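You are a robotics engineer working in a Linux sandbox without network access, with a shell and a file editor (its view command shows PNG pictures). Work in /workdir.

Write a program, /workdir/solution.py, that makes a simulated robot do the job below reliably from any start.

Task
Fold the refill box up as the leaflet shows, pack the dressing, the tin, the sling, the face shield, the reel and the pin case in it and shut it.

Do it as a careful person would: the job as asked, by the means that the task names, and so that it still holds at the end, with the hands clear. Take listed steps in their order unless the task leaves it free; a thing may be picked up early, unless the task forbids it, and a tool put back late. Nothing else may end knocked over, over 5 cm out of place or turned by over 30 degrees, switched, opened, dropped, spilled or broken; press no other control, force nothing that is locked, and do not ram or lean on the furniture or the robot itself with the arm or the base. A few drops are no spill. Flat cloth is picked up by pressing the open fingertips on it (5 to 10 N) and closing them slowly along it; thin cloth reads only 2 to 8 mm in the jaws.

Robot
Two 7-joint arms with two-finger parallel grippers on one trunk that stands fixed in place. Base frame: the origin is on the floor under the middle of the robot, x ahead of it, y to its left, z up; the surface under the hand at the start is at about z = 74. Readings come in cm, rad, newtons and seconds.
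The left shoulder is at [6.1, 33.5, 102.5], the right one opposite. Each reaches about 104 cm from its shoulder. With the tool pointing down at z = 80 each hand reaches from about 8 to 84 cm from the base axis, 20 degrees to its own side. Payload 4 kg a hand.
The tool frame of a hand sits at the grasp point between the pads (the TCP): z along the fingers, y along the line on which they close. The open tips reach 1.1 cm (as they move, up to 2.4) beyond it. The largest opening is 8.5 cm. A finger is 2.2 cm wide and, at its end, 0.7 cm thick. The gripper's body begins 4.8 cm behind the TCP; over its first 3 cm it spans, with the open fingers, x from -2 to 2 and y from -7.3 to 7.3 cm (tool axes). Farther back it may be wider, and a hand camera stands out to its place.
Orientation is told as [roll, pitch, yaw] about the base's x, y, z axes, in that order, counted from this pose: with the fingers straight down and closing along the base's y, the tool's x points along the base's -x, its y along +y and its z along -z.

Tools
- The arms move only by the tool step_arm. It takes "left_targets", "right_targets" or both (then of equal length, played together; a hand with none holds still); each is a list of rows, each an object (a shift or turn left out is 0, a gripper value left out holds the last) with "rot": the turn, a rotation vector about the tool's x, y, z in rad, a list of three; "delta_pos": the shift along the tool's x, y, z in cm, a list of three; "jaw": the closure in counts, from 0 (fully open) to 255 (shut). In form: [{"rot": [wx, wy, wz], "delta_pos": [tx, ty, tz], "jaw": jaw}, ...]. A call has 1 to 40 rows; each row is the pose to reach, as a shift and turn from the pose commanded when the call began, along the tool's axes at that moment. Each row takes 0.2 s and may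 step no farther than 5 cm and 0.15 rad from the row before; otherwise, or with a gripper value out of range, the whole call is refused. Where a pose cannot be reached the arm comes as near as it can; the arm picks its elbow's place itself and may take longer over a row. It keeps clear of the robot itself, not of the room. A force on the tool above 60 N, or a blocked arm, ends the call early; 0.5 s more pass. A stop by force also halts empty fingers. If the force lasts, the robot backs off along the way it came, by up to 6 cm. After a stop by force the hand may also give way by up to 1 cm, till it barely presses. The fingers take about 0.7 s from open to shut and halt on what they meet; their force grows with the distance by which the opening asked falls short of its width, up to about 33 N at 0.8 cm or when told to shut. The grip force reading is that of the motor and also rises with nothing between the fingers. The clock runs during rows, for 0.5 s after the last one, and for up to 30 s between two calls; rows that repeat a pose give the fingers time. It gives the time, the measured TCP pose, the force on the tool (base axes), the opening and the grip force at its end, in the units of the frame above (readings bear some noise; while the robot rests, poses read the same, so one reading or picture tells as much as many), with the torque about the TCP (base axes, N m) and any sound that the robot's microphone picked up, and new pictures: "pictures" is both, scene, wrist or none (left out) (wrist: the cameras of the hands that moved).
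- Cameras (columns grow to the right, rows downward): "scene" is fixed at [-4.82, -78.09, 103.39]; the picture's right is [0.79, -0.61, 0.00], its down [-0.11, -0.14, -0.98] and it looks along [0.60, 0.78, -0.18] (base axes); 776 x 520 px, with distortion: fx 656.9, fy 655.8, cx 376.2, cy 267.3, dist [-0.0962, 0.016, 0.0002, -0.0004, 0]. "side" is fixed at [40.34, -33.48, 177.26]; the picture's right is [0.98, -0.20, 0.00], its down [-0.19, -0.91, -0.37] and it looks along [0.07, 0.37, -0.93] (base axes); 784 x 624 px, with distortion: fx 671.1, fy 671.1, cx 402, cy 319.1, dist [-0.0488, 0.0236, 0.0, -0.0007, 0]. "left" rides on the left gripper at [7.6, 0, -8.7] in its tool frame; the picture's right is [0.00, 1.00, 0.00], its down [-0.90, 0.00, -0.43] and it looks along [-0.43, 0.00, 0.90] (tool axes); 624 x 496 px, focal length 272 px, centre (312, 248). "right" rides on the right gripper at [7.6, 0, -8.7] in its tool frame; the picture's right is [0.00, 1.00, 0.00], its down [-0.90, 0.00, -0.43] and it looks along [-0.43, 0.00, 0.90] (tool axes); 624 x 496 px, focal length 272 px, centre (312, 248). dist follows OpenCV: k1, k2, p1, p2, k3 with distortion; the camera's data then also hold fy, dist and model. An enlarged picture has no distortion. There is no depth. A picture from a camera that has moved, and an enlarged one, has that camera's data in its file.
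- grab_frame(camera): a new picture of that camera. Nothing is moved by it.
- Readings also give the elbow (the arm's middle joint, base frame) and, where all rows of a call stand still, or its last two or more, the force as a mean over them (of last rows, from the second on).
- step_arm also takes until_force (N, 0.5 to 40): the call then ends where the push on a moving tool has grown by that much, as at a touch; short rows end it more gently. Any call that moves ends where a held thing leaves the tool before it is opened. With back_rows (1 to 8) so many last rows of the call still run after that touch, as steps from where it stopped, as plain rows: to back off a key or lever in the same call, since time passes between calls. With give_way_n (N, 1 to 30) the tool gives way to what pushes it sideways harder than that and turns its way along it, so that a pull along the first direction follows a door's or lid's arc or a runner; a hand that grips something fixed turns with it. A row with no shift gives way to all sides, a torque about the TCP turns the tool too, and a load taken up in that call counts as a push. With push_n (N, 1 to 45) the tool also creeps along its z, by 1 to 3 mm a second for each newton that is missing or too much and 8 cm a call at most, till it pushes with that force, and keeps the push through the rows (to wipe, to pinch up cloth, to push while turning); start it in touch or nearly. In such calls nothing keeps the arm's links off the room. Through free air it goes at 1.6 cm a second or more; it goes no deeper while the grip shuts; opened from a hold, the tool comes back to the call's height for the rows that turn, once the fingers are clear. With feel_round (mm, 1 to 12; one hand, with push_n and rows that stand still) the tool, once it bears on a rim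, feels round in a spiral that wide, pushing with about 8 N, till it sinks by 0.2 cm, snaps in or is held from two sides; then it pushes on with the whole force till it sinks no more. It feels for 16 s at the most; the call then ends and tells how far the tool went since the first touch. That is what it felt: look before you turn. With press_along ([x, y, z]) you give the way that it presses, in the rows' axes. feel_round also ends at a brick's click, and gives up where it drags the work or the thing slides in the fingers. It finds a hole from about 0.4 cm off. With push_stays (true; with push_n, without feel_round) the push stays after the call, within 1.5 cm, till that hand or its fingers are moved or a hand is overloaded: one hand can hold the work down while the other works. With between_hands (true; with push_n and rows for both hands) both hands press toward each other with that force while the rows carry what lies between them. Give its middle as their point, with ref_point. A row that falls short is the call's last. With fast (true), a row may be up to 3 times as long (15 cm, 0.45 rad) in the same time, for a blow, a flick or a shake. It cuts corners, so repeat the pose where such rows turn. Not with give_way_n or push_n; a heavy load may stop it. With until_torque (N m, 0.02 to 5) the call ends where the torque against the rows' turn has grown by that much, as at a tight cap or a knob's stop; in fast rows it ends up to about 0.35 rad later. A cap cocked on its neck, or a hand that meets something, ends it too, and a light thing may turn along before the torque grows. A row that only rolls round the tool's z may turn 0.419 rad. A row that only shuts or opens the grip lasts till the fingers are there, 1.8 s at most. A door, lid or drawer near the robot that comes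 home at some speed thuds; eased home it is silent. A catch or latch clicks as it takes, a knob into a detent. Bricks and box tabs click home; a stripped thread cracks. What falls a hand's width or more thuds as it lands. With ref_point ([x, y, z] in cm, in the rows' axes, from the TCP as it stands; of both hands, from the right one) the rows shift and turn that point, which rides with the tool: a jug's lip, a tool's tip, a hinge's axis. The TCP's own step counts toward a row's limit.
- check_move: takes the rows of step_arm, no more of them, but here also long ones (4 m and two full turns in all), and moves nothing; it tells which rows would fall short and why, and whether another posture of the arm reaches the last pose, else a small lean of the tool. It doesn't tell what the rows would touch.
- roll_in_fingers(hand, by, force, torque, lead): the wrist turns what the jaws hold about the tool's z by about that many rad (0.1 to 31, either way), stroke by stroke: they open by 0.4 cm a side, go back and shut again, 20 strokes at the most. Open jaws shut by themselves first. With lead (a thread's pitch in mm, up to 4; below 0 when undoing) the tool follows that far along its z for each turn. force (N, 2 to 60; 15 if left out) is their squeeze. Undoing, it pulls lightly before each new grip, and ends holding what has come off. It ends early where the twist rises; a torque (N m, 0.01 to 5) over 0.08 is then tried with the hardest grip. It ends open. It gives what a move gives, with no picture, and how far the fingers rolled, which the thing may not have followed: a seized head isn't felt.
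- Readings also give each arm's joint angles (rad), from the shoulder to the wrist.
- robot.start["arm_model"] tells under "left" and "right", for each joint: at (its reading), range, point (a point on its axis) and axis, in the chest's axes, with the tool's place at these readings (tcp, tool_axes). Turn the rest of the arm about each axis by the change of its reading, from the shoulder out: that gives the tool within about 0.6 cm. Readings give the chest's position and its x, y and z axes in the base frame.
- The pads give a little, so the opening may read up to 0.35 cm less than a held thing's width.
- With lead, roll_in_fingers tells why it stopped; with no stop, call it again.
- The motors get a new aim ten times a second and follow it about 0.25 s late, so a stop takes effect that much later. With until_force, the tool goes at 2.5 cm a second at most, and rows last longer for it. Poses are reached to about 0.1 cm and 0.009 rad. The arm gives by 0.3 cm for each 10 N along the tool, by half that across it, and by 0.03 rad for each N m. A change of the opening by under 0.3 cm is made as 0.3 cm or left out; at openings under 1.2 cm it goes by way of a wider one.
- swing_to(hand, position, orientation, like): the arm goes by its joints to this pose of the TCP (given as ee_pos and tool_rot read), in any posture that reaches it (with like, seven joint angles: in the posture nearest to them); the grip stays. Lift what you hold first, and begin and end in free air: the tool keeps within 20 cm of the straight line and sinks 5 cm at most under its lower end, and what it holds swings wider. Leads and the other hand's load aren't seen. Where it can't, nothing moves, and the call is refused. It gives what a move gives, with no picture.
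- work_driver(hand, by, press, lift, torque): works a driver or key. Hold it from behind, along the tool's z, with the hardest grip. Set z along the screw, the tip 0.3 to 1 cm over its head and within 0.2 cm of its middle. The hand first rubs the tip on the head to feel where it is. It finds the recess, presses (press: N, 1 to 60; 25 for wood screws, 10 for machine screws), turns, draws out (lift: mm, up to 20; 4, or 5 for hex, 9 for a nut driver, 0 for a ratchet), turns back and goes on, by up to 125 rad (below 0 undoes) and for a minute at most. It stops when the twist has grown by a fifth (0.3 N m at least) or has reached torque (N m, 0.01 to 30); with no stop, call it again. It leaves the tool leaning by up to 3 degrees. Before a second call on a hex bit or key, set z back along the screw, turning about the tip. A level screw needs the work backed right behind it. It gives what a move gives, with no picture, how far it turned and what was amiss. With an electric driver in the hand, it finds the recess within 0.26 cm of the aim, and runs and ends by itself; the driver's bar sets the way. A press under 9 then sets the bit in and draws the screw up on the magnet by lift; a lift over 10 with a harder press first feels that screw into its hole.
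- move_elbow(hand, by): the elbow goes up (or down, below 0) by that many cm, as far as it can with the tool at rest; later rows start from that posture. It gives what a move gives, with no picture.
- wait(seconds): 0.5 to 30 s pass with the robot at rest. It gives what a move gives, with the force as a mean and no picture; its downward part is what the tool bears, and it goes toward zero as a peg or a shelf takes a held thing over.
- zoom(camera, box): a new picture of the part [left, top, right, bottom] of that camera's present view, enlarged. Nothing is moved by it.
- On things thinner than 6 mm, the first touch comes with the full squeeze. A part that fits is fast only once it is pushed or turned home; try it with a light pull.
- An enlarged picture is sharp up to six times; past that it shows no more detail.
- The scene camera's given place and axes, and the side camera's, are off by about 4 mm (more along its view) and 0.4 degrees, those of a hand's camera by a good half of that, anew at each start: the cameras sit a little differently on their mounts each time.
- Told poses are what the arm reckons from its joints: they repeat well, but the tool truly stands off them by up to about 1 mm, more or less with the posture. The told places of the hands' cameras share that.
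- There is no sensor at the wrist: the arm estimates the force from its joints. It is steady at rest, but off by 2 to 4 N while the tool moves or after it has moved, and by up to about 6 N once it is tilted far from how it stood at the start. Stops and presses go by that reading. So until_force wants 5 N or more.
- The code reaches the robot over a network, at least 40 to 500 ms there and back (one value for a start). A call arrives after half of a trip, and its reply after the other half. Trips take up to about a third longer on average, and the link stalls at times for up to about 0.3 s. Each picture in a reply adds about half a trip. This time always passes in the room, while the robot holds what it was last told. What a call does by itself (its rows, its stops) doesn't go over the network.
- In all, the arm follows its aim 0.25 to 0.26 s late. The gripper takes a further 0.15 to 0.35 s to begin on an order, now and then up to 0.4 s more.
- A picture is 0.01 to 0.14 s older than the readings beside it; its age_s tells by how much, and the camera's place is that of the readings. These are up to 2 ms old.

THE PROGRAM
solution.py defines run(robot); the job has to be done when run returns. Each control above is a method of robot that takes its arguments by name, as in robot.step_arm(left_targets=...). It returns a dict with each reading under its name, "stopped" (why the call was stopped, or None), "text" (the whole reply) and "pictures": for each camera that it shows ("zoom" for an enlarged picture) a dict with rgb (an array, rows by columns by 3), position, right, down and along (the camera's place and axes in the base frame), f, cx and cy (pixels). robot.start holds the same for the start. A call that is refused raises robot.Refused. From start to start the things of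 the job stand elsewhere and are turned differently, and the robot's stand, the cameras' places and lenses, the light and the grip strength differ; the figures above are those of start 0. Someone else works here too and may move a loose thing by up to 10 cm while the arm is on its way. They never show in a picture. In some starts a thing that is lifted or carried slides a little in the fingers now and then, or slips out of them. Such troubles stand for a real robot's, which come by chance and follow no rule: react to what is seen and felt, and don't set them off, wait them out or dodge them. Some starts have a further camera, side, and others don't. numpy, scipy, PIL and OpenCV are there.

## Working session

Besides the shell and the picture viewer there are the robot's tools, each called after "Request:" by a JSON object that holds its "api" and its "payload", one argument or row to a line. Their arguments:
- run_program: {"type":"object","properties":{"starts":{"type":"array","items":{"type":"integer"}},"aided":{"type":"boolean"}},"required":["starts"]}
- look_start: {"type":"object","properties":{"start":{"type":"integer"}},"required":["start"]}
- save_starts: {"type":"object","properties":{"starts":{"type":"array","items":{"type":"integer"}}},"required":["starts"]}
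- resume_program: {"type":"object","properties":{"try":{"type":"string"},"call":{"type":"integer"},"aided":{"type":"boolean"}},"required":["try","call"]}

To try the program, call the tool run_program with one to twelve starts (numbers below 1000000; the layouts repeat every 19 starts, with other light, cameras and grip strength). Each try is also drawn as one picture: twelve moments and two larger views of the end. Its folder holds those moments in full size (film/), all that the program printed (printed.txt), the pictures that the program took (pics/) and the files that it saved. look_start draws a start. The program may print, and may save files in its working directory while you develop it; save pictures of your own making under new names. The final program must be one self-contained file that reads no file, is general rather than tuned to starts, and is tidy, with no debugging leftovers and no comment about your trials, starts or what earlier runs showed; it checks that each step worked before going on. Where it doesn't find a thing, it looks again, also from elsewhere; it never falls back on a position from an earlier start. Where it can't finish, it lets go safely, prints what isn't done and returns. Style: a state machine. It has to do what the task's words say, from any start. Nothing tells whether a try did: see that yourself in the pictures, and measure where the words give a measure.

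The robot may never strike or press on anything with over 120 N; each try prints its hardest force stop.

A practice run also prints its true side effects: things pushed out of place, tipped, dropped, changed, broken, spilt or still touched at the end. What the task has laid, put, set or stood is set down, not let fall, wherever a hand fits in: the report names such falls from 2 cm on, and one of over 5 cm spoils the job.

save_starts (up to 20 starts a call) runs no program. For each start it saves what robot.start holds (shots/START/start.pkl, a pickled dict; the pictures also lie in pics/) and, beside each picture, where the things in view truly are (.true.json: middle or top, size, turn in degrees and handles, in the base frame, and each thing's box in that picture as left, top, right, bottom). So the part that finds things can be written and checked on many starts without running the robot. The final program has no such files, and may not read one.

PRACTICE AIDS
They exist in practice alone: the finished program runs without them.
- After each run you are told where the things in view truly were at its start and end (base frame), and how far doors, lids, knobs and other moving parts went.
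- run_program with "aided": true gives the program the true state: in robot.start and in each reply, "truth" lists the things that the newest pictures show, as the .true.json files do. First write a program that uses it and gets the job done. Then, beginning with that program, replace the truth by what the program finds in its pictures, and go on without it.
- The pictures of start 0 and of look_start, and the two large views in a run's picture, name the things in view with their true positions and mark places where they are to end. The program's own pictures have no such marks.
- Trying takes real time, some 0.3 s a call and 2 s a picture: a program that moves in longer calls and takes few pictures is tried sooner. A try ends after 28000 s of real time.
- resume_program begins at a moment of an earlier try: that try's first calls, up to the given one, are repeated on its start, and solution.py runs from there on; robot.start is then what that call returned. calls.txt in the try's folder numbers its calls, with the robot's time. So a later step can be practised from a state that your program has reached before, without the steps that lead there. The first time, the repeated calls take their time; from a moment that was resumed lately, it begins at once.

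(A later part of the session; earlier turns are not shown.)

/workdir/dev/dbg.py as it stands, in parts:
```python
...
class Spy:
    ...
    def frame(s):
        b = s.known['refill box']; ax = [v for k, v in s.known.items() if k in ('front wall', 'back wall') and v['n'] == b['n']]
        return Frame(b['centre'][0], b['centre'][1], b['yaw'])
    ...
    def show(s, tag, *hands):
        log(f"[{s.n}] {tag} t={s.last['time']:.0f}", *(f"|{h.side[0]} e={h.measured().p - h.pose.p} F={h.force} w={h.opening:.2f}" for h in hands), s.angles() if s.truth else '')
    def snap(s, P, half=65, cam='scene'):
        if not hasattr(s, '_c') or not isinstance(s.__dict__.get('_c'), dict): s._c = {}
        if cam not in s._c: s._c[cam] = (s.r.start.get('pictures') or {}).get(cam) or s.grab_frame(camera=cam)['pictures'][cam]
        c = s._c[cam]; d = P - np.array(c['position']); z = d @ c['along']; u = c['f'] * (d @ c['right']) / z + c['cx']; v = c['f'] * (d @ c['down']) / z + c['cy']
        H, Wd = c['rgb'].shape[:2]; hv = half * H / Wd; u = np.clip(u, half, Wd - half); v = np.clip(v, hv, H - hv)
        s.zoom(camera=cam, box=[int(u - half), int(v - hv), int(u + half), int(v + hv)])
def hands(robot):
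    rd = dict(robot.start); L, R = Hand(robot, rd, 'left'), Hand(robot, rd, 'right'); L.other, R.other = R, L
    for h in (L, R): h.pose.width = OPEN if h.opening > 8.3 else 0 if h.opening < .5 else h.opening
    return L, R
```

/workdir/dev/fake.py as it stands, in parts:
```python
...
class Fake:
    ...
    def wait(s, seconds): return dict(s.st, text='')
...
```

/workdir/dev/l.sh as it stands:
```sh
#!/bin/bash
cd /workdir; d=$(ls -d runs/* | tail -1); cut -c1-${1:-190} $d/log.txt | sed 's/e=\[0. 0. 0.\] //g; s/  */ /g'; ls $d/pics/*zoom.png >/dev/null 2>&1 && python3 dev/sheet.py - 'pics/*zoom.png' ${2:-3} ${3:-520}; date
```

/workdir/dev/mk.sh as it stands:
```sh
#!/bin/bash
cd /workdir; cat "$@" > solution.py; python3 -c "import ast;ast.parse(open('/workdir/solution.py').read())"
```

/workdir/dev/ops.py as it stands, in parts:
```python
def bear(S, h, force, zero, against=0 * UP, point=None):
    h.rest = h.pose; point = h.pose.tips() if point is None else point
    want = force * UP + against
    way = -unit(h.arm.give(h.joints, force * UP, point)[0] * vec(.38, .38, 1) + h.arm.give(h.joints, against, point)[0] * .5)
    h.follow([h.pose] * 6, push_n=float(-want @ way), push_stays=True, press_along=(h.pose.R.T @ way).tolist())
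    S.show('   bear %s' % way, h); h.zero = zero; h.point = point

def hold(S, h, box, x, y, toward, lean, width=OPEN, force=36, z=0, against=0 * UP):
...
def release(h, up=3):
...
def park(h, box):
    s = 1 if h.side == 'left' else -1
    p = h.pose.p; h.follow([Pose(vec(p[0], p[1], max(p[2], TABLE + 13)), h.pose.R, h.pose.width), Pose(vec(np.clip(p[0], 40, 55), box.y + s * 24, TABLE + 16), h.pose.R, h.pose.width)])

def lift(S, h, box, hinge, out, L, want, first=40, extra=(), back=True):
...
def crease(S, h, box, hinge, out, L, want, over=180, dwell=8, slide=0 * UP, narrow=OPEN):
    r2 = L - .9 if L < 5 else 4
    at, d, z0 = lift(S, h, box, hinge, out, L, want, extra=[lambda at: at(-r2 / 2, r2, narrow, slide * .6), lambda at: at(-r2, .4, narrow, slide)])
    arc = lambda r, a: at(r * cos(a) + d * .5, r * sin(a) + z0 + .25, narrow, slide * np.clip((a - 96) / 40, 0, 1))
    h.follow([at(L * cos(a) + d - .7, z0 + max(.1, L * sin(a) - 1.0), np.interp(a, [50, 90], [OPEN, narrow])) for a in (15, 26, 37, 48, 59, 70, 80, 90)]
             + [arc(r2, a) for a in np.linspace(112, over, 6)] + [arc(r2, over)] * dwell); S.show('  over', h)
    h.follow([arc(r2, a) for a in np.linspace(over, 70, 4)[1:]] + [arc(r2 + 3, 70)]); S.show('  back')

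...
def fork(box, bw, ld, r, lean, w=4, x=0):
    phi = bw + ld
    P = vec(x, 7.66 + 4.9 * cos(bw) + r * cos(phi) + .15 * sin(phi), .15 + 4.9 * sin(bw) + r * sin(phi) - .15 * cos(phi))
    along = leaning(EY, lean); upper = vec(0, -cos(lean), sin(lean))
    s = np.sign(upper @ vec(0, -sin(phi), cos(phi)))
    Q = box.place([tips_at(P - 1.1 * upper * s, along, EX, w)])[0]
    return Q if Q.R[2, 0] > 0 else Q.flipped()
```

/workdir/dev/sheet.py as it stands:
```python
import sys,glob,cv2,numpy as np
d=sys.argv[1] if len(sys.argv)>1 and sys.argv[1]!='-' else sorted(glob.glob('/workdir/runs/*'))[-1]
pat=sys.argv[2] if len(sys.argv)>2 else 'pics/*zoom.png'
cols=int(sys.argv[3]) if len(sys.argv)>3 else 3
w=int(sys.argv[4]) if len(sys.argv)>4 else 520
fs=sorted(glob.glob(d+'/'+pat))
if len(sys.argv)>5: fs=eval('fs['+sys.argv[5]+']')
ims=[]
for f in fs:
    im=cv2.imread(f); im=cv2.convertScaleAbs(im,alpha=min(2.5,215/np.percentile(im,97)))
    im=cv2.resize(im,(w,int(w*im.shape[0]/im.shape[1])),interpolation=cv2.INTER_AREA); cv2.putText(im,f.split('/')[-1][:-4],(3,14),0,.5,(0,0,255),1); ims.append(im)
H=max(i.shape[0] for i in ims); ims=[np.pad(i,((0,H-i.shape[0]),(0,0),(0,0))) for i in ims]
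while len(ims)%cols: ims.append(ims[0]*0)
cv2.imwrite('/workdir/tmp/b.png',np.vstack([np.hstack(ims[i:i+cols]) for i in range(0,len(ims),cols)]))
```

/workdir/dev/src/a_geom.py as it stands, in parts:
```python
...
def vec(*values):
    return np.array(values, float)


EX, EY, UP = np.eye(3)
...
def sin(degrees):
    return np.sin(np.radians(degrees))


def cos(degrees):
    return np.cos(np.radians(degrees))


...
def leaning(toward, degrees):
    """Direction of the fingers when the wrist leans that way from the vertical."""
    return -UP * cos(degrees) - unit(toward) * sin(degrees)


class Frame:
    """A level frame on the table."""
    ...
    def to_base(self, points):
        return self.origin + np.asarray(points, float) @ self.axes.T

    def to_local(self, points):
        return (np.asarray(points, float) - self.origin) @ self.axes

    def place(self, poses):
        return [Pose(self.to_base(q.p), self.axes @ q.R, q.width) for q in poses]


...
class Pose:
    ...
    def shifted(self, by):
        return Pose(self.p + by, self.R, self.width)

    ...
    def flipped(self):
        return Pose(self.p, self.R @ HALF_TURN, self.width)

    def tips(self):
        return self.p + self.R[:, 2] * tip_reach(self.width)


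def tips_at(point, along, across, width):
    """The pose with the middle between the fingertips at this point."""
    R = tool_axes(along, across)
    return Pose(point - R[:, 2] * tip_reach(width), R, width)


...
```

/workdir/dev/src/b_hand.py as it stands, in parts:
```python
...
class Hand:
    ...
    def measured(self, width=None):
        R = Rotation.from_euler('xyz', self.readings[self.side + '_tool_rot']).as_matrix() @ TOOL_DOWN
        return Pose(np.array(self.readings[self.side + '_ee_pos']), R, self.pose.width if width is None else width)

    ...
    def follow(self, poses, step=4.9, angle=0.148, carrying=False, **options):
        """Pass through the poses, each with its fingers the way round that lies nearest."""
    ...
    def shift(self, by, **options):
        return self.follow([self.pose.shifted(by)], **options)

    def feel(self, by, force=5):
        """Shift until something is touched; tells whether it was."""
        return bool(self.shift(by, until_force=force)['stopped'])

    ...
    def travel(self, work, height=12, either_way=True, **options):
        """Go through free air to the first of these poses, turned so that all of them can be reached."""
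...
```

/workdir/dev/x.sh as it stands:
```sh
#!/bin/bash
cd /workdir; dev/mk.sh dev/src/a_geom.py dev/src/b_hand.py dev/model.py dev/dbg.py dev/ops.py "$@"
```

View /workdir/tmp/b.png

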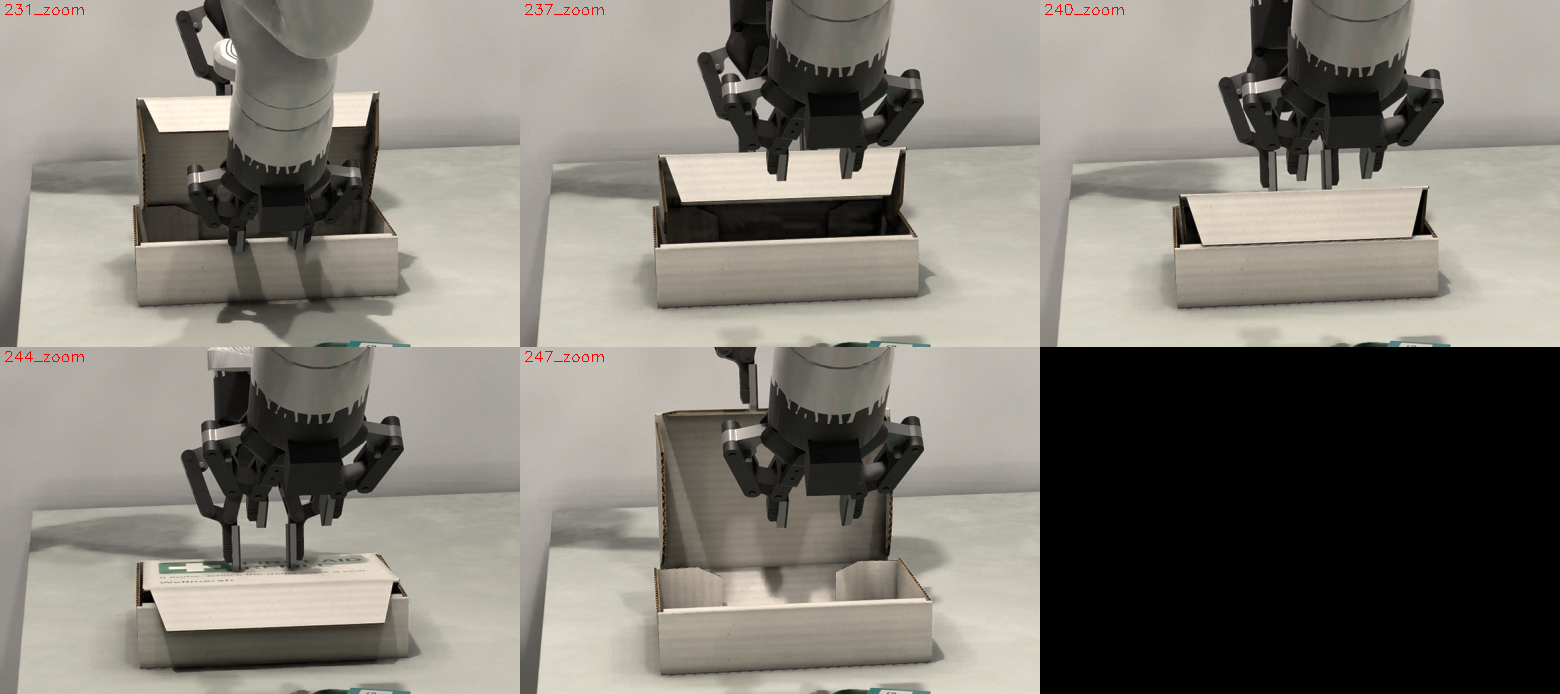

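```bash
cd /workdir && sed -i 's/def T(y, z, lean=25)/def T(y, z, lean=35)/; s/R.travel(\[T(-10.5, 6.7), T(-6.1, 6.7)\], either_way=False)/R.travel([T(-10.5, 6.9), T(-6.1, 6.9)])/; s/R.follow(\[T(-6.1, 6.7)\]/R.follow([T(-6.1, 6.9)]/' dev/e19.py && dev/x.sh dev/e19.py && cat dev/e19.py
```

```text
def run(robot):
    S = Spy(robot); L, R = hands(S); box = S.frame()
    sn = lambda: S.snap(box.to_base(vec(0, -2, 6)), 90)
    def T(y, z, lean=35):
        Q = box.place([tips_at(vec(0, y - 1.1 * cos(lean), z - 1.1 * sin(lean)), leaning(-EY, lean), EX, 4)])[0]
        return Q if Q.R[2, 0] > 0 else Q.flipped()
    L.follow([fork(box, 90, 60, 8.5, 20)], step=1); S.show(' ld60', L)
    R.travel([T(-10.5, 6.9), T(-6.1, 6.9)]); S.show('R room=%.1f' % R.planned, R)
    L.follow([fork(box, 90, 71, 8.5, 20)], step=1); S.show(' ld71', L)
    R.follow([T(-6.1, 6.9)], step=1); S.show(' tuck', R); sn()
    L.follow([fork(box, 90, 79, 8.5, 20)], step=.5); S.show(' ld79', L); sn()
    R.follow([T(-10.5, 7), T(-18, 14)]); S.show(' away', R)
    for ld in (84, 88, 90, 92, 94):
        L.follow([fork(box, 90, ld, 8.5, 20)], step=.5); S.show(' ld%d' % ld, L)
    sn()
    L.shift(vec(0, 0, 2), step=.5); S.show('up2', L); L.shift(vec(0, 0, 12)); S.show('free', L); sn()
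    S.wait(seconds=5); L.shift(UP); S.show('later', L)
```

Request:
{"api": "resume_program", "payload": {
  "try": "033_start10",
  "call": 188,
  "aided": true
}}

```text
start 10: the program ran to its end; ended at 415 s after 21 calls; force stops 0; side effects: none; picture: runs/035_start10/film.png
truly, at the start (base frame, cm): refill box middle [51.7, 18.5, 74.1], turned -1.0 degrees; dressing middle [55.0, -10.3, 75.3], turned 68.0 degrees; refill box inside top [51.7, 18.7, 74.3], turned -1.0 degrees; tin middle [51.2, -18.8, 75.3], turned 61.0 degrees; sling middle [62.9, -13.7, 75.4], turned 71.0 degrees; face shield middle [70.8, -17.2, 75.3], turned 63.0 degrees; reel middle [59.1, -22.3, 75.2], turned 64.0 degrees; pin case middle [66.9, -25.8, 75.2], turned 67.0 degrees; refill box left front ear middle [38.5, 8.4, 74.1], turned to -0.0 degrees (shut 90.0, open 0.0); refill tray middle [61.0, -18.0, 74.6], turned 66.0 degrees; refill box front wall middle [51.6, 8.4, 74.1], turned to -0.0 degrees (shut 90.0, open 0.0); refill box left side middle [38.6, 18.7, 74.1], turned to 0.0 degrees (shut 90.0, open 0.0); refill box wall top middle [51.6, 5.6, 74.1], turned to -0.0 degrees (shut 90.0, open 0.0); refill box inner wall middle [51.5, 2.9, 74.1], turned to -0.0 degrees (shut 90.0, open 0.0); refill box left back ear middle [38.8, 28.7, 74.1], turned to 0.0 degrees (shut 90.0, open 0.0); refill box back wall middle [51.9, 28.6, 74.1], turned to -0.0 degrees (shut 90.0, open 0.0)
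truly, at the end (base frame, cm): refill box middle [50.7, 6.2, 74.1], turned -2.0 degrees; dressing middle [55.0, -10.3, 75.3], turned 68.0 degrees; refill box inside top [50.7, 6.4, 74.3], turned -2.0 degrees; tin middle [51.2, -18.8, 75.3], turned 61.0 degrees; sling middle [62.9, -13.7, 75.4], turned 71.0 degrees; face shield middle [70.8, -17.2, 75.3], turned 63.0 degrees; reel middle [59.1, -22.3, 75.2], turned 64.0 degrees; pin case middle [66.9, -25.8, 75.2], turned 67.0 degrees; refill box lid flap middle [50.9, 14.1, 91.9], turned to 95.2 degrees (shut 90.0, open 0.0); refill box wall top middle [50.4, -1.2, 79.1], turned to 90.3 degrees (shut 90.0, open 0.0); refill box lid middle [51.0, 16.5, 85.1], turned to 42.6 degrees (shut 90.0, open 0.0); refill box inner wall middle [50.4, -0.8, 76.6], turned to 88.8 degrees (shut 90.0, open 0.0); refill box front wall middle [50.4, -1.5, 76.6], turned to 89.4 degrees (shut 90.0, open 0.0); refill box left lid wing middle [40.9, 15.0, 85.3], turned to 94.9 degrees (shut 90.0, open 0.0); refill box right lid wing middle [61.0, 14.3, 85.3], turned to 95.3 degrees (shut 90.0, open 0.0); refill box left side middle [40.0, 6.5, 76.6], turned to 89.1 degrees (shut 90.0, open 0.0)
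truly, parts that move: refill box left front ear turns from 90 (shut) to 0 (open) degrees: -0 at the start, -0 to -0 on the way, -0 at the end; refill box front wall turns from 90 (shut) to 0 (open) degrees: -0 at the start, -0 to 89.5 on the way, 89.4 at the end; refill box left side turns from 90 (shut) to 0 (open) degrees: 0 at the start, 0 to 89.1 on the way, 89.1 at the end; refill box wall top turns from 90 (shut) to 0 (open) degrees: -0 at the start, -0 to 90.4 on the way, 90.3 at the end; refill box inner wall turns from 90 (shut) to 0 (open) degrees: -0 at the start, -0 to 97.3 on the way, 88.8 at the end; refill box left back ear turns from 90 (shut) to 0 (open) degrees: 0 at the start, 0 to 0 on the way, 0 at the end; refill box back wall turns from 90 (shut) to 0 (open) degrees: -0 at the start, -0 to 90.5 on the way, 52.8 at the end; refill box lid turns from 90 (shut) to 0 (open) degrees: 49.5 at the start, 42.6 to 73.4 on the way, 42.6 at the end
```

```bash
cd /workdir && dev/l.sh 230 3 520 | sed 's/FW=90 IW=97//; s/RS=89?* WT=82//; s/LS=89?* //'
```

```text
[1] ld60 t=382 |l e=[-0.03 0.02 0.04] F=[-2.3 -0.9 2.6] w=4.00 BW=90 FW=90? IW=97 LLW=95 L=58 LF=85 RBE=90 RLW=95 WT=82 box=[50.9, 18.5, 74.1],-2,0
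[2] R room=4.9 t=388 |r e=[0.08 0.04 0.04] F=[0.8 0.9 0. ] w=4.00 BW=90  LLW=95 L=58 LF=85 RBE=90? RLW=95 WT=82 box=[50.9, 18.4, 74.1],-2,0
[3] ld71 t=390 |l e=[-0.01 -0.11 0.03] F=[-2.1 0.5 0.8] w=4.00 BW=90  LLW=95 L=64 LF=85 RBE=90? RLW=95 WT=82 box=[50.8, 16.0, 74.1],-2,0
[4] tuck t=392 |r e=[ 0.08 0.11 -0.03] F=[ 0.2 -1.4 -0.2] w=4.00 BW=90  LLW=95 L=62 LF=134 RBE=90? RLW=95 WT=82 box=[50.8, 15.9, 74.1],-2,0
[7] ld79 t=394 |l e=[0.07 0.07 0.53] F=[-2.7 -0.2 9.5] w=4.04 BW=90  LLW=95 L=69 LF=144 RBE=90? RLW=95 WT=82 box=[50.9, 15.9, 74.1],-2,0
[9] away t=397 |r e=[ 0.04 0.04 -0.03] F=[-0.1 0.3 1.1] w=4.00 BW=90  LLW=95 L=72 LF=95 RBE=90? RLW=95 WT=82 box=[50.9, 15.9, 74.1],-2,0
[10] ld84 t=398 |l e=[0.02 0.07 0.71] F=[-4. 2.4 14.1] w=4.08 BW=90  LLW=95 L=73 LF=95 RBE=90? RLW=95 WT=82 box=[50.9, 15.9, 74.1],-2,0
[11] ld88 t=399 |l e=[0.09 0.08 1.24] F=[-5.8 4.5 24.3] w=4.24 BW=90 FW=89 IW=95 LLW=95 L=73 LF=95 RBE=90? RLW=95 WT=84 box=[50.9, 15.9, 74.1],-2,0
[12] ld90 t=400 |l e=[0.08 0.08 1.51] F=[-6.3 4.4 29.5] w=4.32 BW=90 FW=89 IW=94 LLW=95 L=73 LF=95 RBE=90? RLW=95 WT=85 box=[50.9, 15.9, 74.1],-2,0
[13] ld92 t=402 |l e=[0.13 0.07 1.79] F=[-7.3 4.9 34.7] w=4.36 BW=90 FW=89 IW=92 LLW=95 L=73 LF=95 RBE=90? RLW=95 WT=88 box=[50.9, 15.9, 74.1],-2,0
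[14] ld94 t=403 |l e=[0.1 0.06 2.04] F=[-8.1 3.7 39.8] w=4.48 BW=90 FW=89 IW=90 LLW=95 L=73 LF=95 RBE=90? RLW=95 WT=89 box=[50.9, 15.9, 74.1],-2,0
[16] up2 t=405 |l e=[0.01 0.07 0.17] F=[-0.9 0.5 2.4] w=4.00 BW=90 FW=89 IW=89 LLW=95 L=73 LF=95 RBE=90? RLW=95 WT=90 box=[50.9, 15.9, 74.1],-2,0
 (17 step_arm) stopped in row 3 (left hand): the held thing left the tool; the commanded pose is now the measured one
[18] free t=408 |l e=[ 0.05 -0.03 -0.03] F=[-2.2 -0.8 0.1] w=4.00 BW=53? FW=89 IW=89 LLW=95 L=43 LF=95 RBE=90? RLW=95 WT=90 box=[50.7, 6.2, 74.1],-2,0
[21] later t=415 |l e=[-0.05 0.01 -0.05] F=[-1.9 -0.4 -0.6] w=4.00 BW=53? FW=89 IW=89 LLW=95 L=43 LF=95 RBE=90? RLW=95 WT=90 box=[50.7, 6.2, 74.1],-2,0
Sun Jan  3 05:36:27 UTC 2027
```

View /workdir/tmp/b.png

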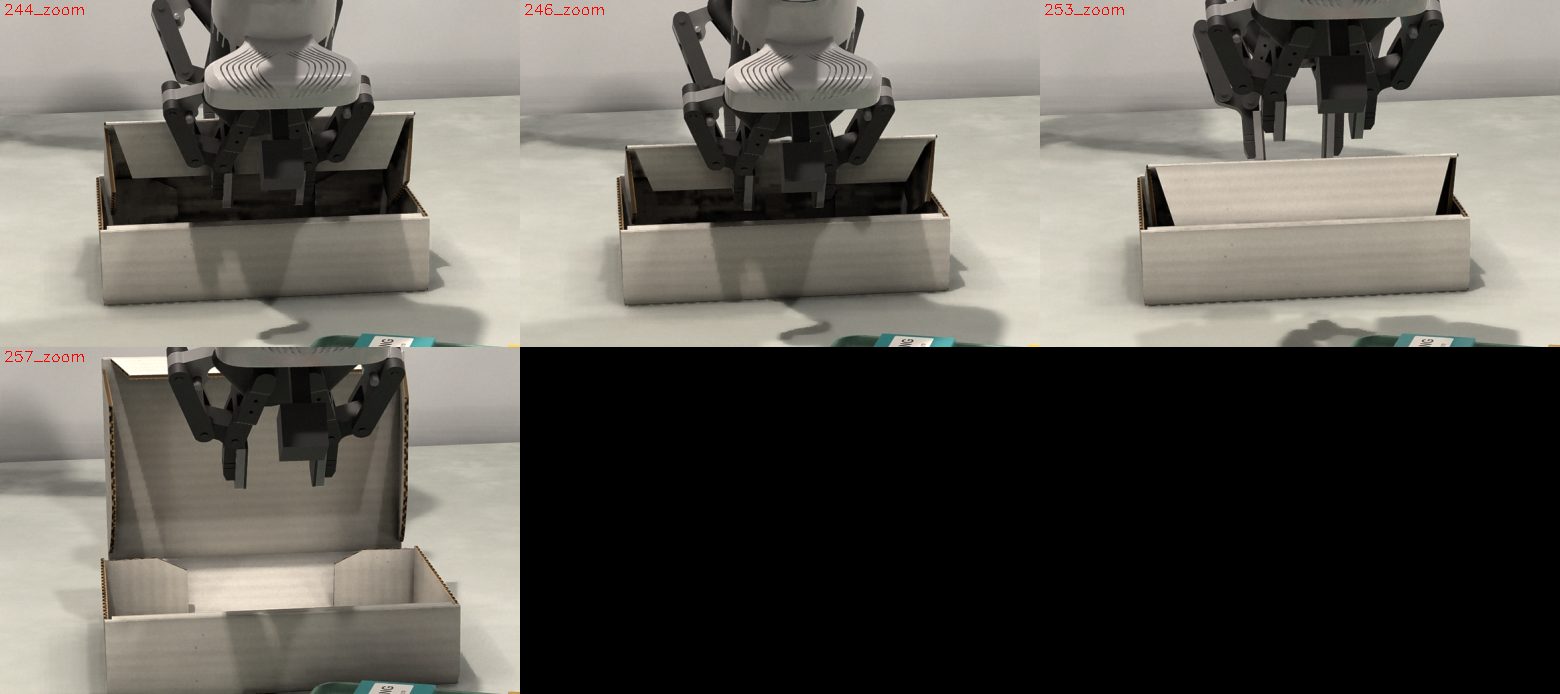

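```bash
cd /workdir && cat > dev/e19.py <<'EOF'
def run(robot):
    S = Spy(robot); L, R = hands(S); box = S.frame()
    R.rest = R.pose; R.zero = vec(0, 0, 1.5); R.point = R.pose.tips()
    sn = lambda: S.snap(box.to_base(vec(0, -2, 6)), 90)
    down = lambda Q: Q if Q.R[2, 0] < 0 else Q.flipped()
    def T(y, z, lean=22):
        return down(box.place([tips_at(vec(0, y - 1.1 * cos(lean), z - 1.1 * sin(lean)), leaning(-EY, lean), EX, 4)])[0])
    release(R); R.shift(5 * UP); box = S.frame()
    R.travel([T(-6.1, 7.4)], either_way=False); zero = R.force
    R.feel(-3 * UP, 6); S.show('  touch %s' % box.to_local(R.measured().tips()), R); bear(S, R, 12, zero)
    box = S.frame()
    Fk = lambda y, z, lean=15: down(box.place([tips_at(vec(0, y, z), leaning(EY, lean), EX, 4)])[0])
    co = lambda bw, ld: Fk(7.66 + 4.9 * cos(bw) + 14.45 * cos(bw + ld) + .6, 4.9 * sin(bw) + 14.45 * sin(bw + ld) - 2.2)
    L.travel([Fk(28.5, 8.3), Fk(28.5, 4), co(60, 14), down(fork(box, 90, 90, 9, 15))], height=14, either_way=False); S.show('L room %.1f' % L.planned, L)
    L.follow([Fk(23, 8.3)], step=2); S.show('flap', L)
    L.follow([Fk(28.5, 7.5), Fk(28.5, 4), Fk(25.5, 4.2)], step=2); S.show('behind', L)
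    L.follow([co(*a) for a in ((20, 10), (30, 14), (45, 14), (60, 14))], step=2); S.show(' p', L)
    L.follow([fork(box, *a, 15) for a in ((75, 14, 12), (88, 16, 11.5), (90, 30, 10.5), (90, 45, 9.5))], step=2); S.show(' p', L)
    for ld in (58, 66, 72, 78, 82):
        L.follow([fork(box, 90, ld, 9, 15)], step=1); S.show(' ld%d' % ld, L, R)
    sn(); release(R, .5); R.follow([T(-10.5, 7), T(-18, 14)]); S.show(' away', L)
    for ld in (86, 90, 92, 95):
        L.follow([fork(box, 90, ld, 9, 15)], step=.5); S.show(' ld%d' % ld, L)
    sn()
    L.shift(vec(0, 0, 1), step=.3); S.show('up1', L); L.shift(vec(0, 0, 1), step=.3); S.show('up2', L); L.shift(vec(0, 0, 8), step=1); S.show('free', L); sn()
    S.wait(seconds=5); L.shift(UP); S.show('later', L)
EOF
dev/x.sh dev/e19.py
```

```text
(no output)
```

Request:
{"api": "resume_program", "payload": {
  "try": "032_start10",
  "call": 173,
  "aided": true
}}

```text
start 10: the program ran to its end; ended at 417 s after 30 calls; force stops 0; side effects: rf lid is still touched; picture: runs/036_start10/film.png
truly, at the start (base frame, cm): refill box middle [51.7, 18.5, 74.1], turned -1.0 degrees; dressing middle [55.0, -10.3, 75.3], turned 68.0 degrees; refill box inside top [51.7, 18.7, 74.3], turned -1.0 degrees; tin middle [51.2, -18.8, 75.3], turned 61.0 degrees; sling middle [62.9, -13.7, 75.4], turned 71.0 degrees; face shield middle [70.8, -17.2, 75.3], turned 63.0 degrees; reel middle [59.1, -22.3, 75.2], turned 64.0 degrees; pin case middle [66.9, -25.8, 75.2], turned 67.0 degrees; refill box left front ear middle [38.5, 8.4, 74.1], turned to -0.0 degrees (shut 90.0, open 0.0); refill tray middle [61.0, -18.0, 74.6], turned 66.0 degrees; refill box front wall middle [51.6, 8.4, 74.1], turned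 to -0.0 degrees (shut 90.0, open 0.0); refill box left side middle [38.6, 18.7, 74.1], turned to 0.0 degrees (shut 90.0, open 0.0); refill box wall top middle [51.6, 5.6, 74.1], turned to -0.0 degrees (shut 90.0, open 0.0); refill box inner wall middle [51.5, 2.9, 74.1], turned to -0.0 degrees (shut 90.0, open 0.0); refill box left back ear middle [38.8, 28.7, 74.1], turned to 0.0 degrees (shut 90.0, open 0.0); refill box back wall middle [51.9, 28.6, 74.1], turned to -0.0 degrees (shut 90.0, open 0.0)
truly, at the end (base frame, cm): refill box middle [51.0, 18.2, 74.1], turned -2.0 degrees; dressing middle [55.0, -10.3, 75.3], turned 68.0 degrees; refill box inside top [51.0, 18.4, 74.3], turned -2.0 degrees; tin middle [51.2, -18.8, 75.3], turned 61.0 degrees; sling middle [62.9, -13.7, 75.4], turned 71.0 degrees; face shield middle [70.8, -17.2, 75.3], turned 63.0 degrees; reel middle [59.1, -22.3, 75.2], turned 64.0 degrees; pin case middle [66.9, -25.8, 75.2], turned 67.0 degrees; refill box lid flap middle [51.0, 16.2, 88.0], turned to 94.8 degrees (shut 90.0, open 0.0); refill box lid middle [51.1, 22.3, 84.2], turned to 57.6 degrees (shut 90.0, open 0.0); refill box left lid wing middle [41.0, 21.1, 83.1], turned to 94.1 degrees (shut 90.0, open 0.0); refill box right lid wing middle [61.1, 20.4, 83.1], turned to 94.4 degrees (shut 90.0, open 0.0); refill box wall top middle [50.8, 10.9, 79.1], turned to 82.3 degrees (shut 90.0, open 0.0); refill box inner wall middle [50.8, 11.2, 76.7], turned to 96.8 degrees (shut 90.0, open 0.0); refill box front wall middle [50.8, 10.5, 76.6], turned to 89.5 degrees (shut 90.0, open 0.0); refill box back wall middle [51.3, 26.5, 76.5], turned to 74.8 degrees (shut 90.0, open 0.0)
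truly, parts that move: refill box left front ear turns from 90 (shut) to 0 (open) degrees: -0 at the start, -0 to -0 on the way, -0 at the end; refill box front wall turns from 90 (shut) to 0 (open) degrees: -0 at the start, -0 to 90.2 on the way, 89.5 at the end; refill box left side turns from 90 (shut) to 0 (open) degrees: 0 at the start, 0 to 88.8 on the way, 88.8 at the end; refill box wall top turns from 90 (shut) to 0 (open) degrees: -0 at the start, -0 to 82.3 on the way, 82.3 at the end; refill box inner wall turns from 90 (shut) to 0 (open) degrees: -0 at the start, -0 to 97.3 on the way, 96.8 at the end; refill box left back ear turns from 90 (shut) to 0 (open) degrees: 0 at the start, 0 to 0 on the way, 0 at the end; refill box back wall turns from 90 (shut) to 0 (open) degrees: -0 at the start, -0 to 90.5 on the way, 74.8 at the end; refill box lid flap turns from 90 (shut) to 0 (open) degrees: 85.4 at the start, 85.4 to 122.6 on the way, 94.8 at the end
```

```bash
cd /workdir && dev/l.sh 260 3 520 | sed 's/FW=90?* IW=97?*//; s/RS=89?* WT=82//; s/LS=89?* //; s/[LR][BF]E=[0-9?]* //g'
```

```text
 release [-0.4 -4.3 12.3] [0. 0. 0.]
 released [ 0.02 0.09 -0.23]
[4] touch [ 0.04 -7. 5.55] t=372 |r F=[0.8 0.7 1.8] w=4.00  LLW=95 LF=85 RLW=95  box=[50.9, 19.1, 74.1],-2,0
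[5] bear [-0.14 -0.17 -0.98] t=374 |r F=[ 0.6 1. 11.8] w=4.04  LLW=95 LF=85 RLW=95  box=[50.9, 19.1, 74.1],-2,0
[6] L room 0.0 t=379 |l e=[-0.08 -0.01 -0.04] F=[-1.7 -1.1 1.2] w=4.00  LLW=95 LF=85 RLW=95?  box=[50.9, 19.1, 74.1],-2,0
[7] flap t=381 |l e=[-0.1 -0.01 0.05] F=[-0.8 1.2 0.2] w=4.00  LLW=95 L=-1 LF=120 RLW=95  box=[51.0, 19.0, 74.1],-2,0
[8] behind t=383 |l e=[-0.05 0.05 0.03] F=[-2.7 3. 1.5] w=4.00  LLW=95 L=-1 LF=95 RLW=95  box=[51.0, 18.8, 74.1],-2,0
[9] p t=386 |l e=[-0.06 0.02 -0.02] F=[-1.3 0.9 -0.7] w=4.00  LLW=95 L=9 LF=95 RLW=95  box=[51.0, 18.8, 74.2],-2,0
[10] p t=389 |l e=[-0.09 -0.03 0.02] F=[-1. 1.4 2.4] w=4.00 BW=90  LLW=95 L=43 LF=95 RLW=95  box=[51.0, 18.8, 74.1],-2,0
[11] ld58 t=390 |l e=[-0.09 -0. -0.02] F=[-1.3 1.1 1.8] w=4.00 |r e=[ 0.04 -0.16 0.03] F=[ 0.1 -1.4 13. ] w=4.08 BW=90  LLW=95 L=56 LF=95 RLW=95  box=[51.0, 18.8, 74.1],-2,0
[12] ld66 t=392 |l e=[-0.04 0.08 0.15] F=[-1.1 2.1 3.8] w=4.00 |r e=[ 0.05 -0.17 0.03] F=[ 0. -1.7 12.5] w=4.08 BW=90  LLW=95 L=63 LF=99 RLW=95  box=[51.0, 18.8, 74.1],-2,0
[13] ld72 t=393 |l e=[-0.02 -0.02 0.05] F=[-1.2 1.2 3.1] w=4.00 |r e=[ 0.05 -0.19 0.03] F=[-0.1 -2. 12.5] w=4.08 BW=90  LLW=95 L=70 LF=112 RLW=95  box=[51.0, 18.8, 74.1],-2,0
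[14] ld78 t=394 |l e=[-0.06 -0.01 0.08] F=[-2.1 1.3 2.2] w=4.00 |r e=[ 0.04 -0.2 0.03] F=[-0.1 -2.3 12.6] w=4.08 BW=90  LLW=95 L=76 LF=116 RLW=95  box=[51.0, 18.8, 74.1],-2,0
[15] ld82 t=395 |l e=[-0.08 0. 0.21] F=[-1.8 1.4 6.8] w=4.00 |r e=[ 0.04 -0.22 0.03] F=[ 0.3 -2.5 12.4] w=4.08 BW=90  LLW=95 L=79 LF=123 RLW=95  box=[51.0, 18.8, 74.1],-2,0
 release [ 0.3 -2.5 12.4] [ 0.03 -0.24 -0.02]
 released [ 0.04 0. -0.44]
[19] away t=399 |l e=[-0.08 0.01 -0.03] F=[-1.9 -1.2 1.7] w=4.00 BW=90  LLW=95 L=81 LF=96 RLW=95  box=[50.9, 18.7, 74.1],-2,0
[20] ld86 t=400 |l e=[-0.05 0.06 0.05] F=[-0.7 -1.6 1.3] w=4.00 BW=90  LLW=95 L=85 LF=95 RLW=95  box=[51.0, 18.7, 74.1],-2,0
[21] ld90 t=402 |l e=[-0.07 -0.03 0.02] F=[-3. -0.9 2.6] w=4.00 BW=90  LLW=95 L=89 LF=95 RLW=95  box=[51.0, 18.7, 74.1],-2,0
[22] ld92 t=403 |l e=[-0.01 -0.03 0.07] F=[-2.9 -0.5 2. ] w=4.00 BW=90  LLW=95 L=91 LF=95 RLW=95  box=[51.1, 18.7, 74.1],-2,0
[23] ld95 t=404 |l e=[ 0. -0.04 0.3 ] F=[-3.5 -0.1 8.4] w=4.04 BW=90  LLW=95 L=92 LF=95 RLW=95  box=[51.1, 18.7, 74.1],-2,0
[25] up1 t=406 |l e=[-0.03 0.05 -0.03] F=[-1.1 0.6 0.3] w=4.00 BW=90  LLW=95 L=89 LF=95 RLW=95  box=[51.0, 18.7, 74.1],-2,0
[26] up2 t=407 |l e=[-0.05 -0. -0.02] F=[-1.7 0. -0.7] w=4.00 BW=89  LLW=95 L=83 LF=95 RLW=95  box=[51.0, 18.7, 74.1],-2,0
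[27] free t=410 |l e=[-0.09 0.05 -0. ] F=[-2.2 -0.5 -1.6] w=4.00 BW=78  LLW=95 L=59 LF=95 RLW=95  box=[51.0, 18.2, 74.1],-2,0
[30] later t=417 |l e=[-0.07 0.04 0.06] F=[-2.9 0.5 -1. ] w=4.00 BW=75  LLW=94 L=58 LF=95 RLW=94  box=[51.0, 18.2, 74.2],-2,0
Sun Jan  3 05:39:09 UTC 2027
```

View /workdir/tmp/b.png

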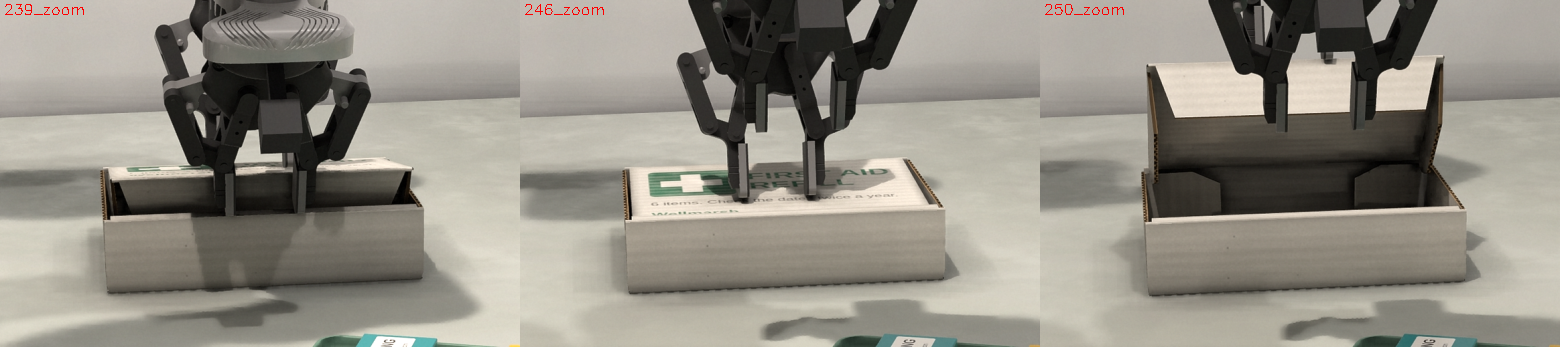

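```bash
cd /workdir && cat > dev/e20.py <<'EOF'
def run(robot):
    S = Spy(robot); L, R = hands(S); box = S.frame()
    sn = lambda: S.snap(box.to_base(vec(0, -2, 6)), 90)
    L.shift(-.7 * UP); S.show('press', L)
    for i in range(5): S.wait(seconds=30); S.show('w', L)
    for i in range(6): L.shift(vec(0, .15 * i, 1), step=.3); S.show('up', L)
    L.shift(vec(0, 14, 8), step=1); S.show('free', L); sn()
    for i in range(3): S.wait(seconds=5); L.shift(.3 * UP); S.show('later', L)
EOF
dev/x.sh dev/e20.py
```

```text
(no output)
```

Request:
{"api": "resume_program", "payload": {
  "try": "036_start10",
  "call": 196,
  "aided": true
}}

```text
start 10: the program ran to its end; ended at 596 s after 22 calls; force stops 0; side effects: none; picture: runs/037_start10/film.png
truly, at the start (base frame, cm): refill box middle [51.7, 18.5, 74.1], turned -1.0 degrees; dressing middle [55.0, -10.3, 75.3], turned 68.0 degrees; refill box inside top [51.7, 18.7, 74.3], turned -1.0 degrees; tin middle [51.2, -18.8, 75.3], turned 61.0 degrees; sling middle [62.9, -13.7, 75.4], turned 71.0 degrees; face shield middle [70.8, -17.2, 75.3], turned 63.0 degrees; reel middle [59.1, -22.3, 75.2], turned 64.0 degrees; pin case middle [66.9, -25.8, 75.2], turned 67.0 degrees; refill box left front ear middle [38.5, 8.4, 74.1], turned to -0.0 degrees (shut 90.0, open 0.0); refill tray middle [61.0, -18.0, 74.6], turned 66.0 degrees; refill box front wall middle [51.6, 8.4, 74.1], turned to -0.0 degrees (shut 90.0, open 0.0); refill box left side middle [38.6, 18.7, 74.1], turned to 0.0 degrees (shut 90.0, open 0.0); refill box wall top middle [51.6, 5.6, 74.1], turned to -0.0 degrees (shut 90.0, open 0.0); refill box inner wall middle [51.5, 2.9, 74.1], turned to -0.0 degrees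 (shut 90.0, open 0.0); refill box left back ear middle [38.8, 28.7, 74.1], turned to 0.0 degrees (shut 90.0, open 0.0); refill box back wall middle [51.9, 28.6, 74.1], turned to -0.0 degrees (shut 90.0, open 0.0)
truly, at the end (base frame, cm): refill box middle [51.0, 18.6, 74.1], turned -2.0 degrees; dressing middle [55.0, -10.3, 75.3], turned 68.0 degrees; tin middle [51.2, -18.8, 75.3], turned 61.0 degrees; sling middle [62.9, -13.7, 75.4], turned 71.0 degrees; face shield middle [70.8, -17.2, 75.3], turned 63.0 degrees; reel middle [59.1, -22.3, 75.2], turned 64.0 degrees; pin case middle [66.9, -25.8, 75.2], turned 67.0 degrees; refill box lid flap middle [51.2, 22.5, 90.6], turned to 95.0 degrees (shut 90.0, open 0.0); refill box lid middle [51.3, 26.8, 84.8], turned to 57.4 degrees (shut 90.0, open 0.0); refill box wall top middle [50.8, 11.3, 79.1], turned to 82.4 degrees (shut 90.0, open 0.0); refill box left lid wing middle [41.2, 25.3, 84.4], turned to 94.7 degrees (shut 90.0, open 0.0); refill box front wall middle [50.8, 11.0, 76.6], turned to 89.5 degrees (shut 90.0, open 0.0); refill box right lid wing middle [61.3, 24.6, 84.4], turned to 95.0 degrees (shut 90.0, open 0.0); refill box inner wall middle [50.8, 11.7, 76.7], turned to 96.7 degrees (shut 90.0, open 0.0); refill box back wall middle [51.3, 27.8, 76.1], turned to 52.8 degrees (shut 90.0, open 0.0); refill box left back ear middle [43.3, 26.3, 76.7], turned to 88.2 degrees (shut 90.0, open 0.0)
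truly, parts that move: refill box left front ear turns from 90 (shut) to 0 (open) degrees: -0 at the start, -0 to -0 on the way, -0 at the end; refill box front wall turns from 90 (shut) to 0 (open) degrees: -0 at the start, -0 to 90.2 on the way, 89.5 at the end; refill box left side turns from 90 (shut) to 0 (open) degrees: 0 at the start, 0 to 88.8 on the way, 88.8 at the end; refill box wall top turns from 90 (shut) to 0 (open) degrees: -0 at the start, -0 to 82.4 on the way, 82.4 at the end; refill box inner wall turns from 90 (shut) to 0 (open) degrees: -0 at the start, -0 to 97.3 on the way, 96.7 at the end; refill box left back ear turns from 90 (shut) to 0 (open) degrees: 0 at the start, 0 to 88.2 on the way, 88.2 at the end; refill box back wall turns from 90 (shut) to 0 (open) degrees: -0 at the start, -0 to 90.5 on the way, 52.8 at the end; refill box lid flap turns from 90 (shut) to 0 (open) degrees: 85.4 at the start, 85.4 to 122.6 on the way, 95 at the end
```

```bash
cd /workdir && dev/l.sh 260 3 520 | sed 's/FW=90?* IW=97?*//; s/RS=89?* WT=82//; s/LS=89?* //; s/[LR][BF]E=[0-9?]* //g'
```

```text
[1] press t=405 |l e=[ 0.03 -0.01 0.65] F=[-4.3 0.1 20.1] w=4.16 BW=90  LLW=95 L=92 LF=95 RLW=95 WT=82 box=[51.1, 18.7, 74.1],-2,0
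[2] w t=436 |l e=[ 0.03 -0.01 0.65] F=[-4.3 0.1 20.1] w=4.16 BW=90  LLW=95 L=92 LF=98 RLW=95 WT=82 box=[51.1, 18.7, 74.1],-2,0
[3] w t=466 |l e=[ 0.03 -0.01 0.65] F=[-4.3 0.1 20.1] w=4.16 BW=90  LLW=95 L=93 LF=103 RLW=95 WT=82 box=[51.1, 18.7, 74.1],-2,0
[4] w t=497 |l e=[ 0.03 -0.01 0.65] F=[-4.3 0.1 20.1] w=4.16 BW=90  LLW=95 L=93 LF=104 RLW=95 WT=82 box=[51.1, 18.7, 74.1],-2,0
[5] w t=528 |l e=[ 0.03 -0.01 0.65] F=[-4.3 0.1 20.1] w=4.16 BW=90  LLW=95 L=93 LF=104 RLW=95 WT=82 box=[51.1, 18.7, 74.1],-2,0
[6] w t=559 |l e=[ 0.03 -0.01 0.65] F=[-4.3 0.1 20.1] w=4.16 BW=90  LLW=95 L=93 LF=104 RLW=95 WT=82 box=[51.2, 18.7, 74.1],-2,0
[7] up t=560 |l e=[-0.03 0.04 -0.28] F=[-0.4 -0.3 1.3] w=4.00 BW=90  LLW=95 L=93 LF=101 RLW=95 WT=82 box=[51.1, 18.7, 74.1],-2,0
 (8 step_arm) stopped in row 3 (left hand): the held thing left the tool; the commanded pose is now the measured one
[9] up t=563 |l e=[ 0.03 -0.01 0.01] F=[-0.8 -0.4 0.5] w=4.00 BW=88  LLW=95 L=86 LF=95 RLW=95 WT=82 box=[51.0, 18.7, 74.1],-2,0
[10] up t=565 |l e=[0. 0.03 0. ] F=[-2.2 -0.3 -1. ] w=4.00 BW=86  LLW=95 L=82 LF=95 RLW=95 WT=82 box=[51.0, 18.7, 74.1],-2,0
[11] up t=566 |l e=[ 0. 0.03 -0.02] F=[-2.4 -0.5 -0.3] w=4.00 BW=86  LLW=95 L=76 LF=95 RLW=95 WT=82 box=[51.0, 18.7, 74.1],-2,0
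[12] up t=568 |l e=[ 0.02 0.04 -0.01] F=[-1.7 -1.1 -0.3] w=4.00 BW=85  LLW=95 L=71 LF=95 RLW=95 WT=82 box=[51.0, 18.7, 74.2],-2,0
[13] up t=570 |l e=[-0.01 0. 0.02] F=[-1.6 0.4 0. ] w=4.00 BW=84  LLW=95 L=66 LF=95 RLW=95 WT=82 box=[51.0, 18.7, 74.2],-2,0
[14] free t=574 |l e=[-0.03 -0.01 0.07] F=[-2. -1. -1.6] w=4.00 BW=53  LLW=95 L=57 LF=95 RLW=95 WT=82 box=[51.0, 18.6, 74.1],-2,0
[18] later t=582 |l e=[-0.01 -0.02 0.05] F=[-1.9 -1.1 -0.9] w=4.00 BW=53  LLW=95 L=57 LF=95 RLW=95 WT=82 box=[51.0, 18.6, 74.1],-2,0
[20] later t=589 |l e=[ 0. -0.05 0.08] F=[-1.1 -0.4 -1.2] w=4.00 BW=53  LLW=95 L=57 LF=95 RLW=95 WT=82 box=[51.0, 18.6, 74.1],-2,0
[22] later t=596 |l e=[ 0. -0.02 0.05] F=[-1.5 -1.2 -0.6] w=4.00 BW=53  LLW=95 L=57 LF=95 RLW=95 WT=82 box=[51.0, 18.6, 74.1],-2,0
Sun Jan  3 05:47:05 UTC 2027
```

```bash
cd /workdir && cat >> dev/ops.py <<'EOF'

def rim(S, h, box, lean=50, force=15):
    Q = box.place([tips_at(vec(0, -7.3 + 1.1 * cos(lean), 6.5 + 1.1 * sin(lean)), leaning(-EY, lean), EX, 4)])[0]
    h.travel([Q]); zero = h.force
    h.feel(-3 * UP, 6); S.show('  touch %s' % box.to_local(h.measured().tips()), h); bear(S, h, force, zero)

def flap(S, h, box, over=102):
    L = 4.1
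    at, d, z0 = lift(S, h, box, vec(0, 26.85, 0), EY, L, 13)
    h.follow([at(L * cos(a) + d - .7, z0 + max(.1, L * sin(a) - 1.0)) for a in (15, 26, 37, 48, 59, 70, 80)] + [at(3 * cos(over) + .15 + d * .5, 3)] * 9); S.show('  over', h)
    h.follow([at(3.2, 2.5), at(3.2, 6)]); S.show('  back')

def backwall(S, h, box):
    def G(phi, lean, w, r=19.2):
        along = leaning(-EY, lean)
        return box.place([tips_at(vec(0, 7.66 + r * cos(phi), .15 + r * sin(phi)) - 1.5 * along, along, EY, w)])[0]
    up = [G(p, max(0, (p - 20) * .68), 0) for p in (10, 20, 30, 40, 50, 60, 70, 80, 90, 97)]
    P = [G(0, 0, 7).shifted(5 * UP), G(0, 0, 7)] + up
    h.travel(P); S.show('above room=%.1f' % h.planned, h)
    h.follow([P[1]], step=2); h.follow([G(0, 0, 0)] * 6); S.show('pinch', h)
    h.follow(up + up[-1:] * 8, step=2, carrying=True); S.show(' up', h)
    h.follow([G(p, (p - 35) * .8, 0) for p in (85, 70, 55)], step=2); S.show(' down', h)
    h.follow([G(55, 16, 5)] * 3 + [G(55, 16, 5).shifted(6 * UP)]); S.show(' off', h)
EOF
cat > dev/e21.py <<'EOF'
def run(robot):
    S = Spy(robot); L, R = hands(S); box = Frame(50.4, 19.2, -1)
    park(L, box)
    hold(S, R, box, 0, 15, vec(0, -1, 0), 34, width=5)
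    crease(S, L, S.frame(), vec(10.2, 21.8, 0), EX, 4.1, 13, narrow=5)
    crease(S, L, S.frame(), vec(-10.2, 21.8, 0), -EX, 4.1, 13, narrow=5)
    flap(S, L, S.frame())
    L.shift(8 * UP); release(R); R.shift(10 * UP)
    rim(S, R, S.frame())
    backwall(S, L, S.frame())
    S.snap(box.to_base(vec(0, 8, 8)), 130)
EOF
dev/x.sh dev/e21.py
```

```text
(no output)
```

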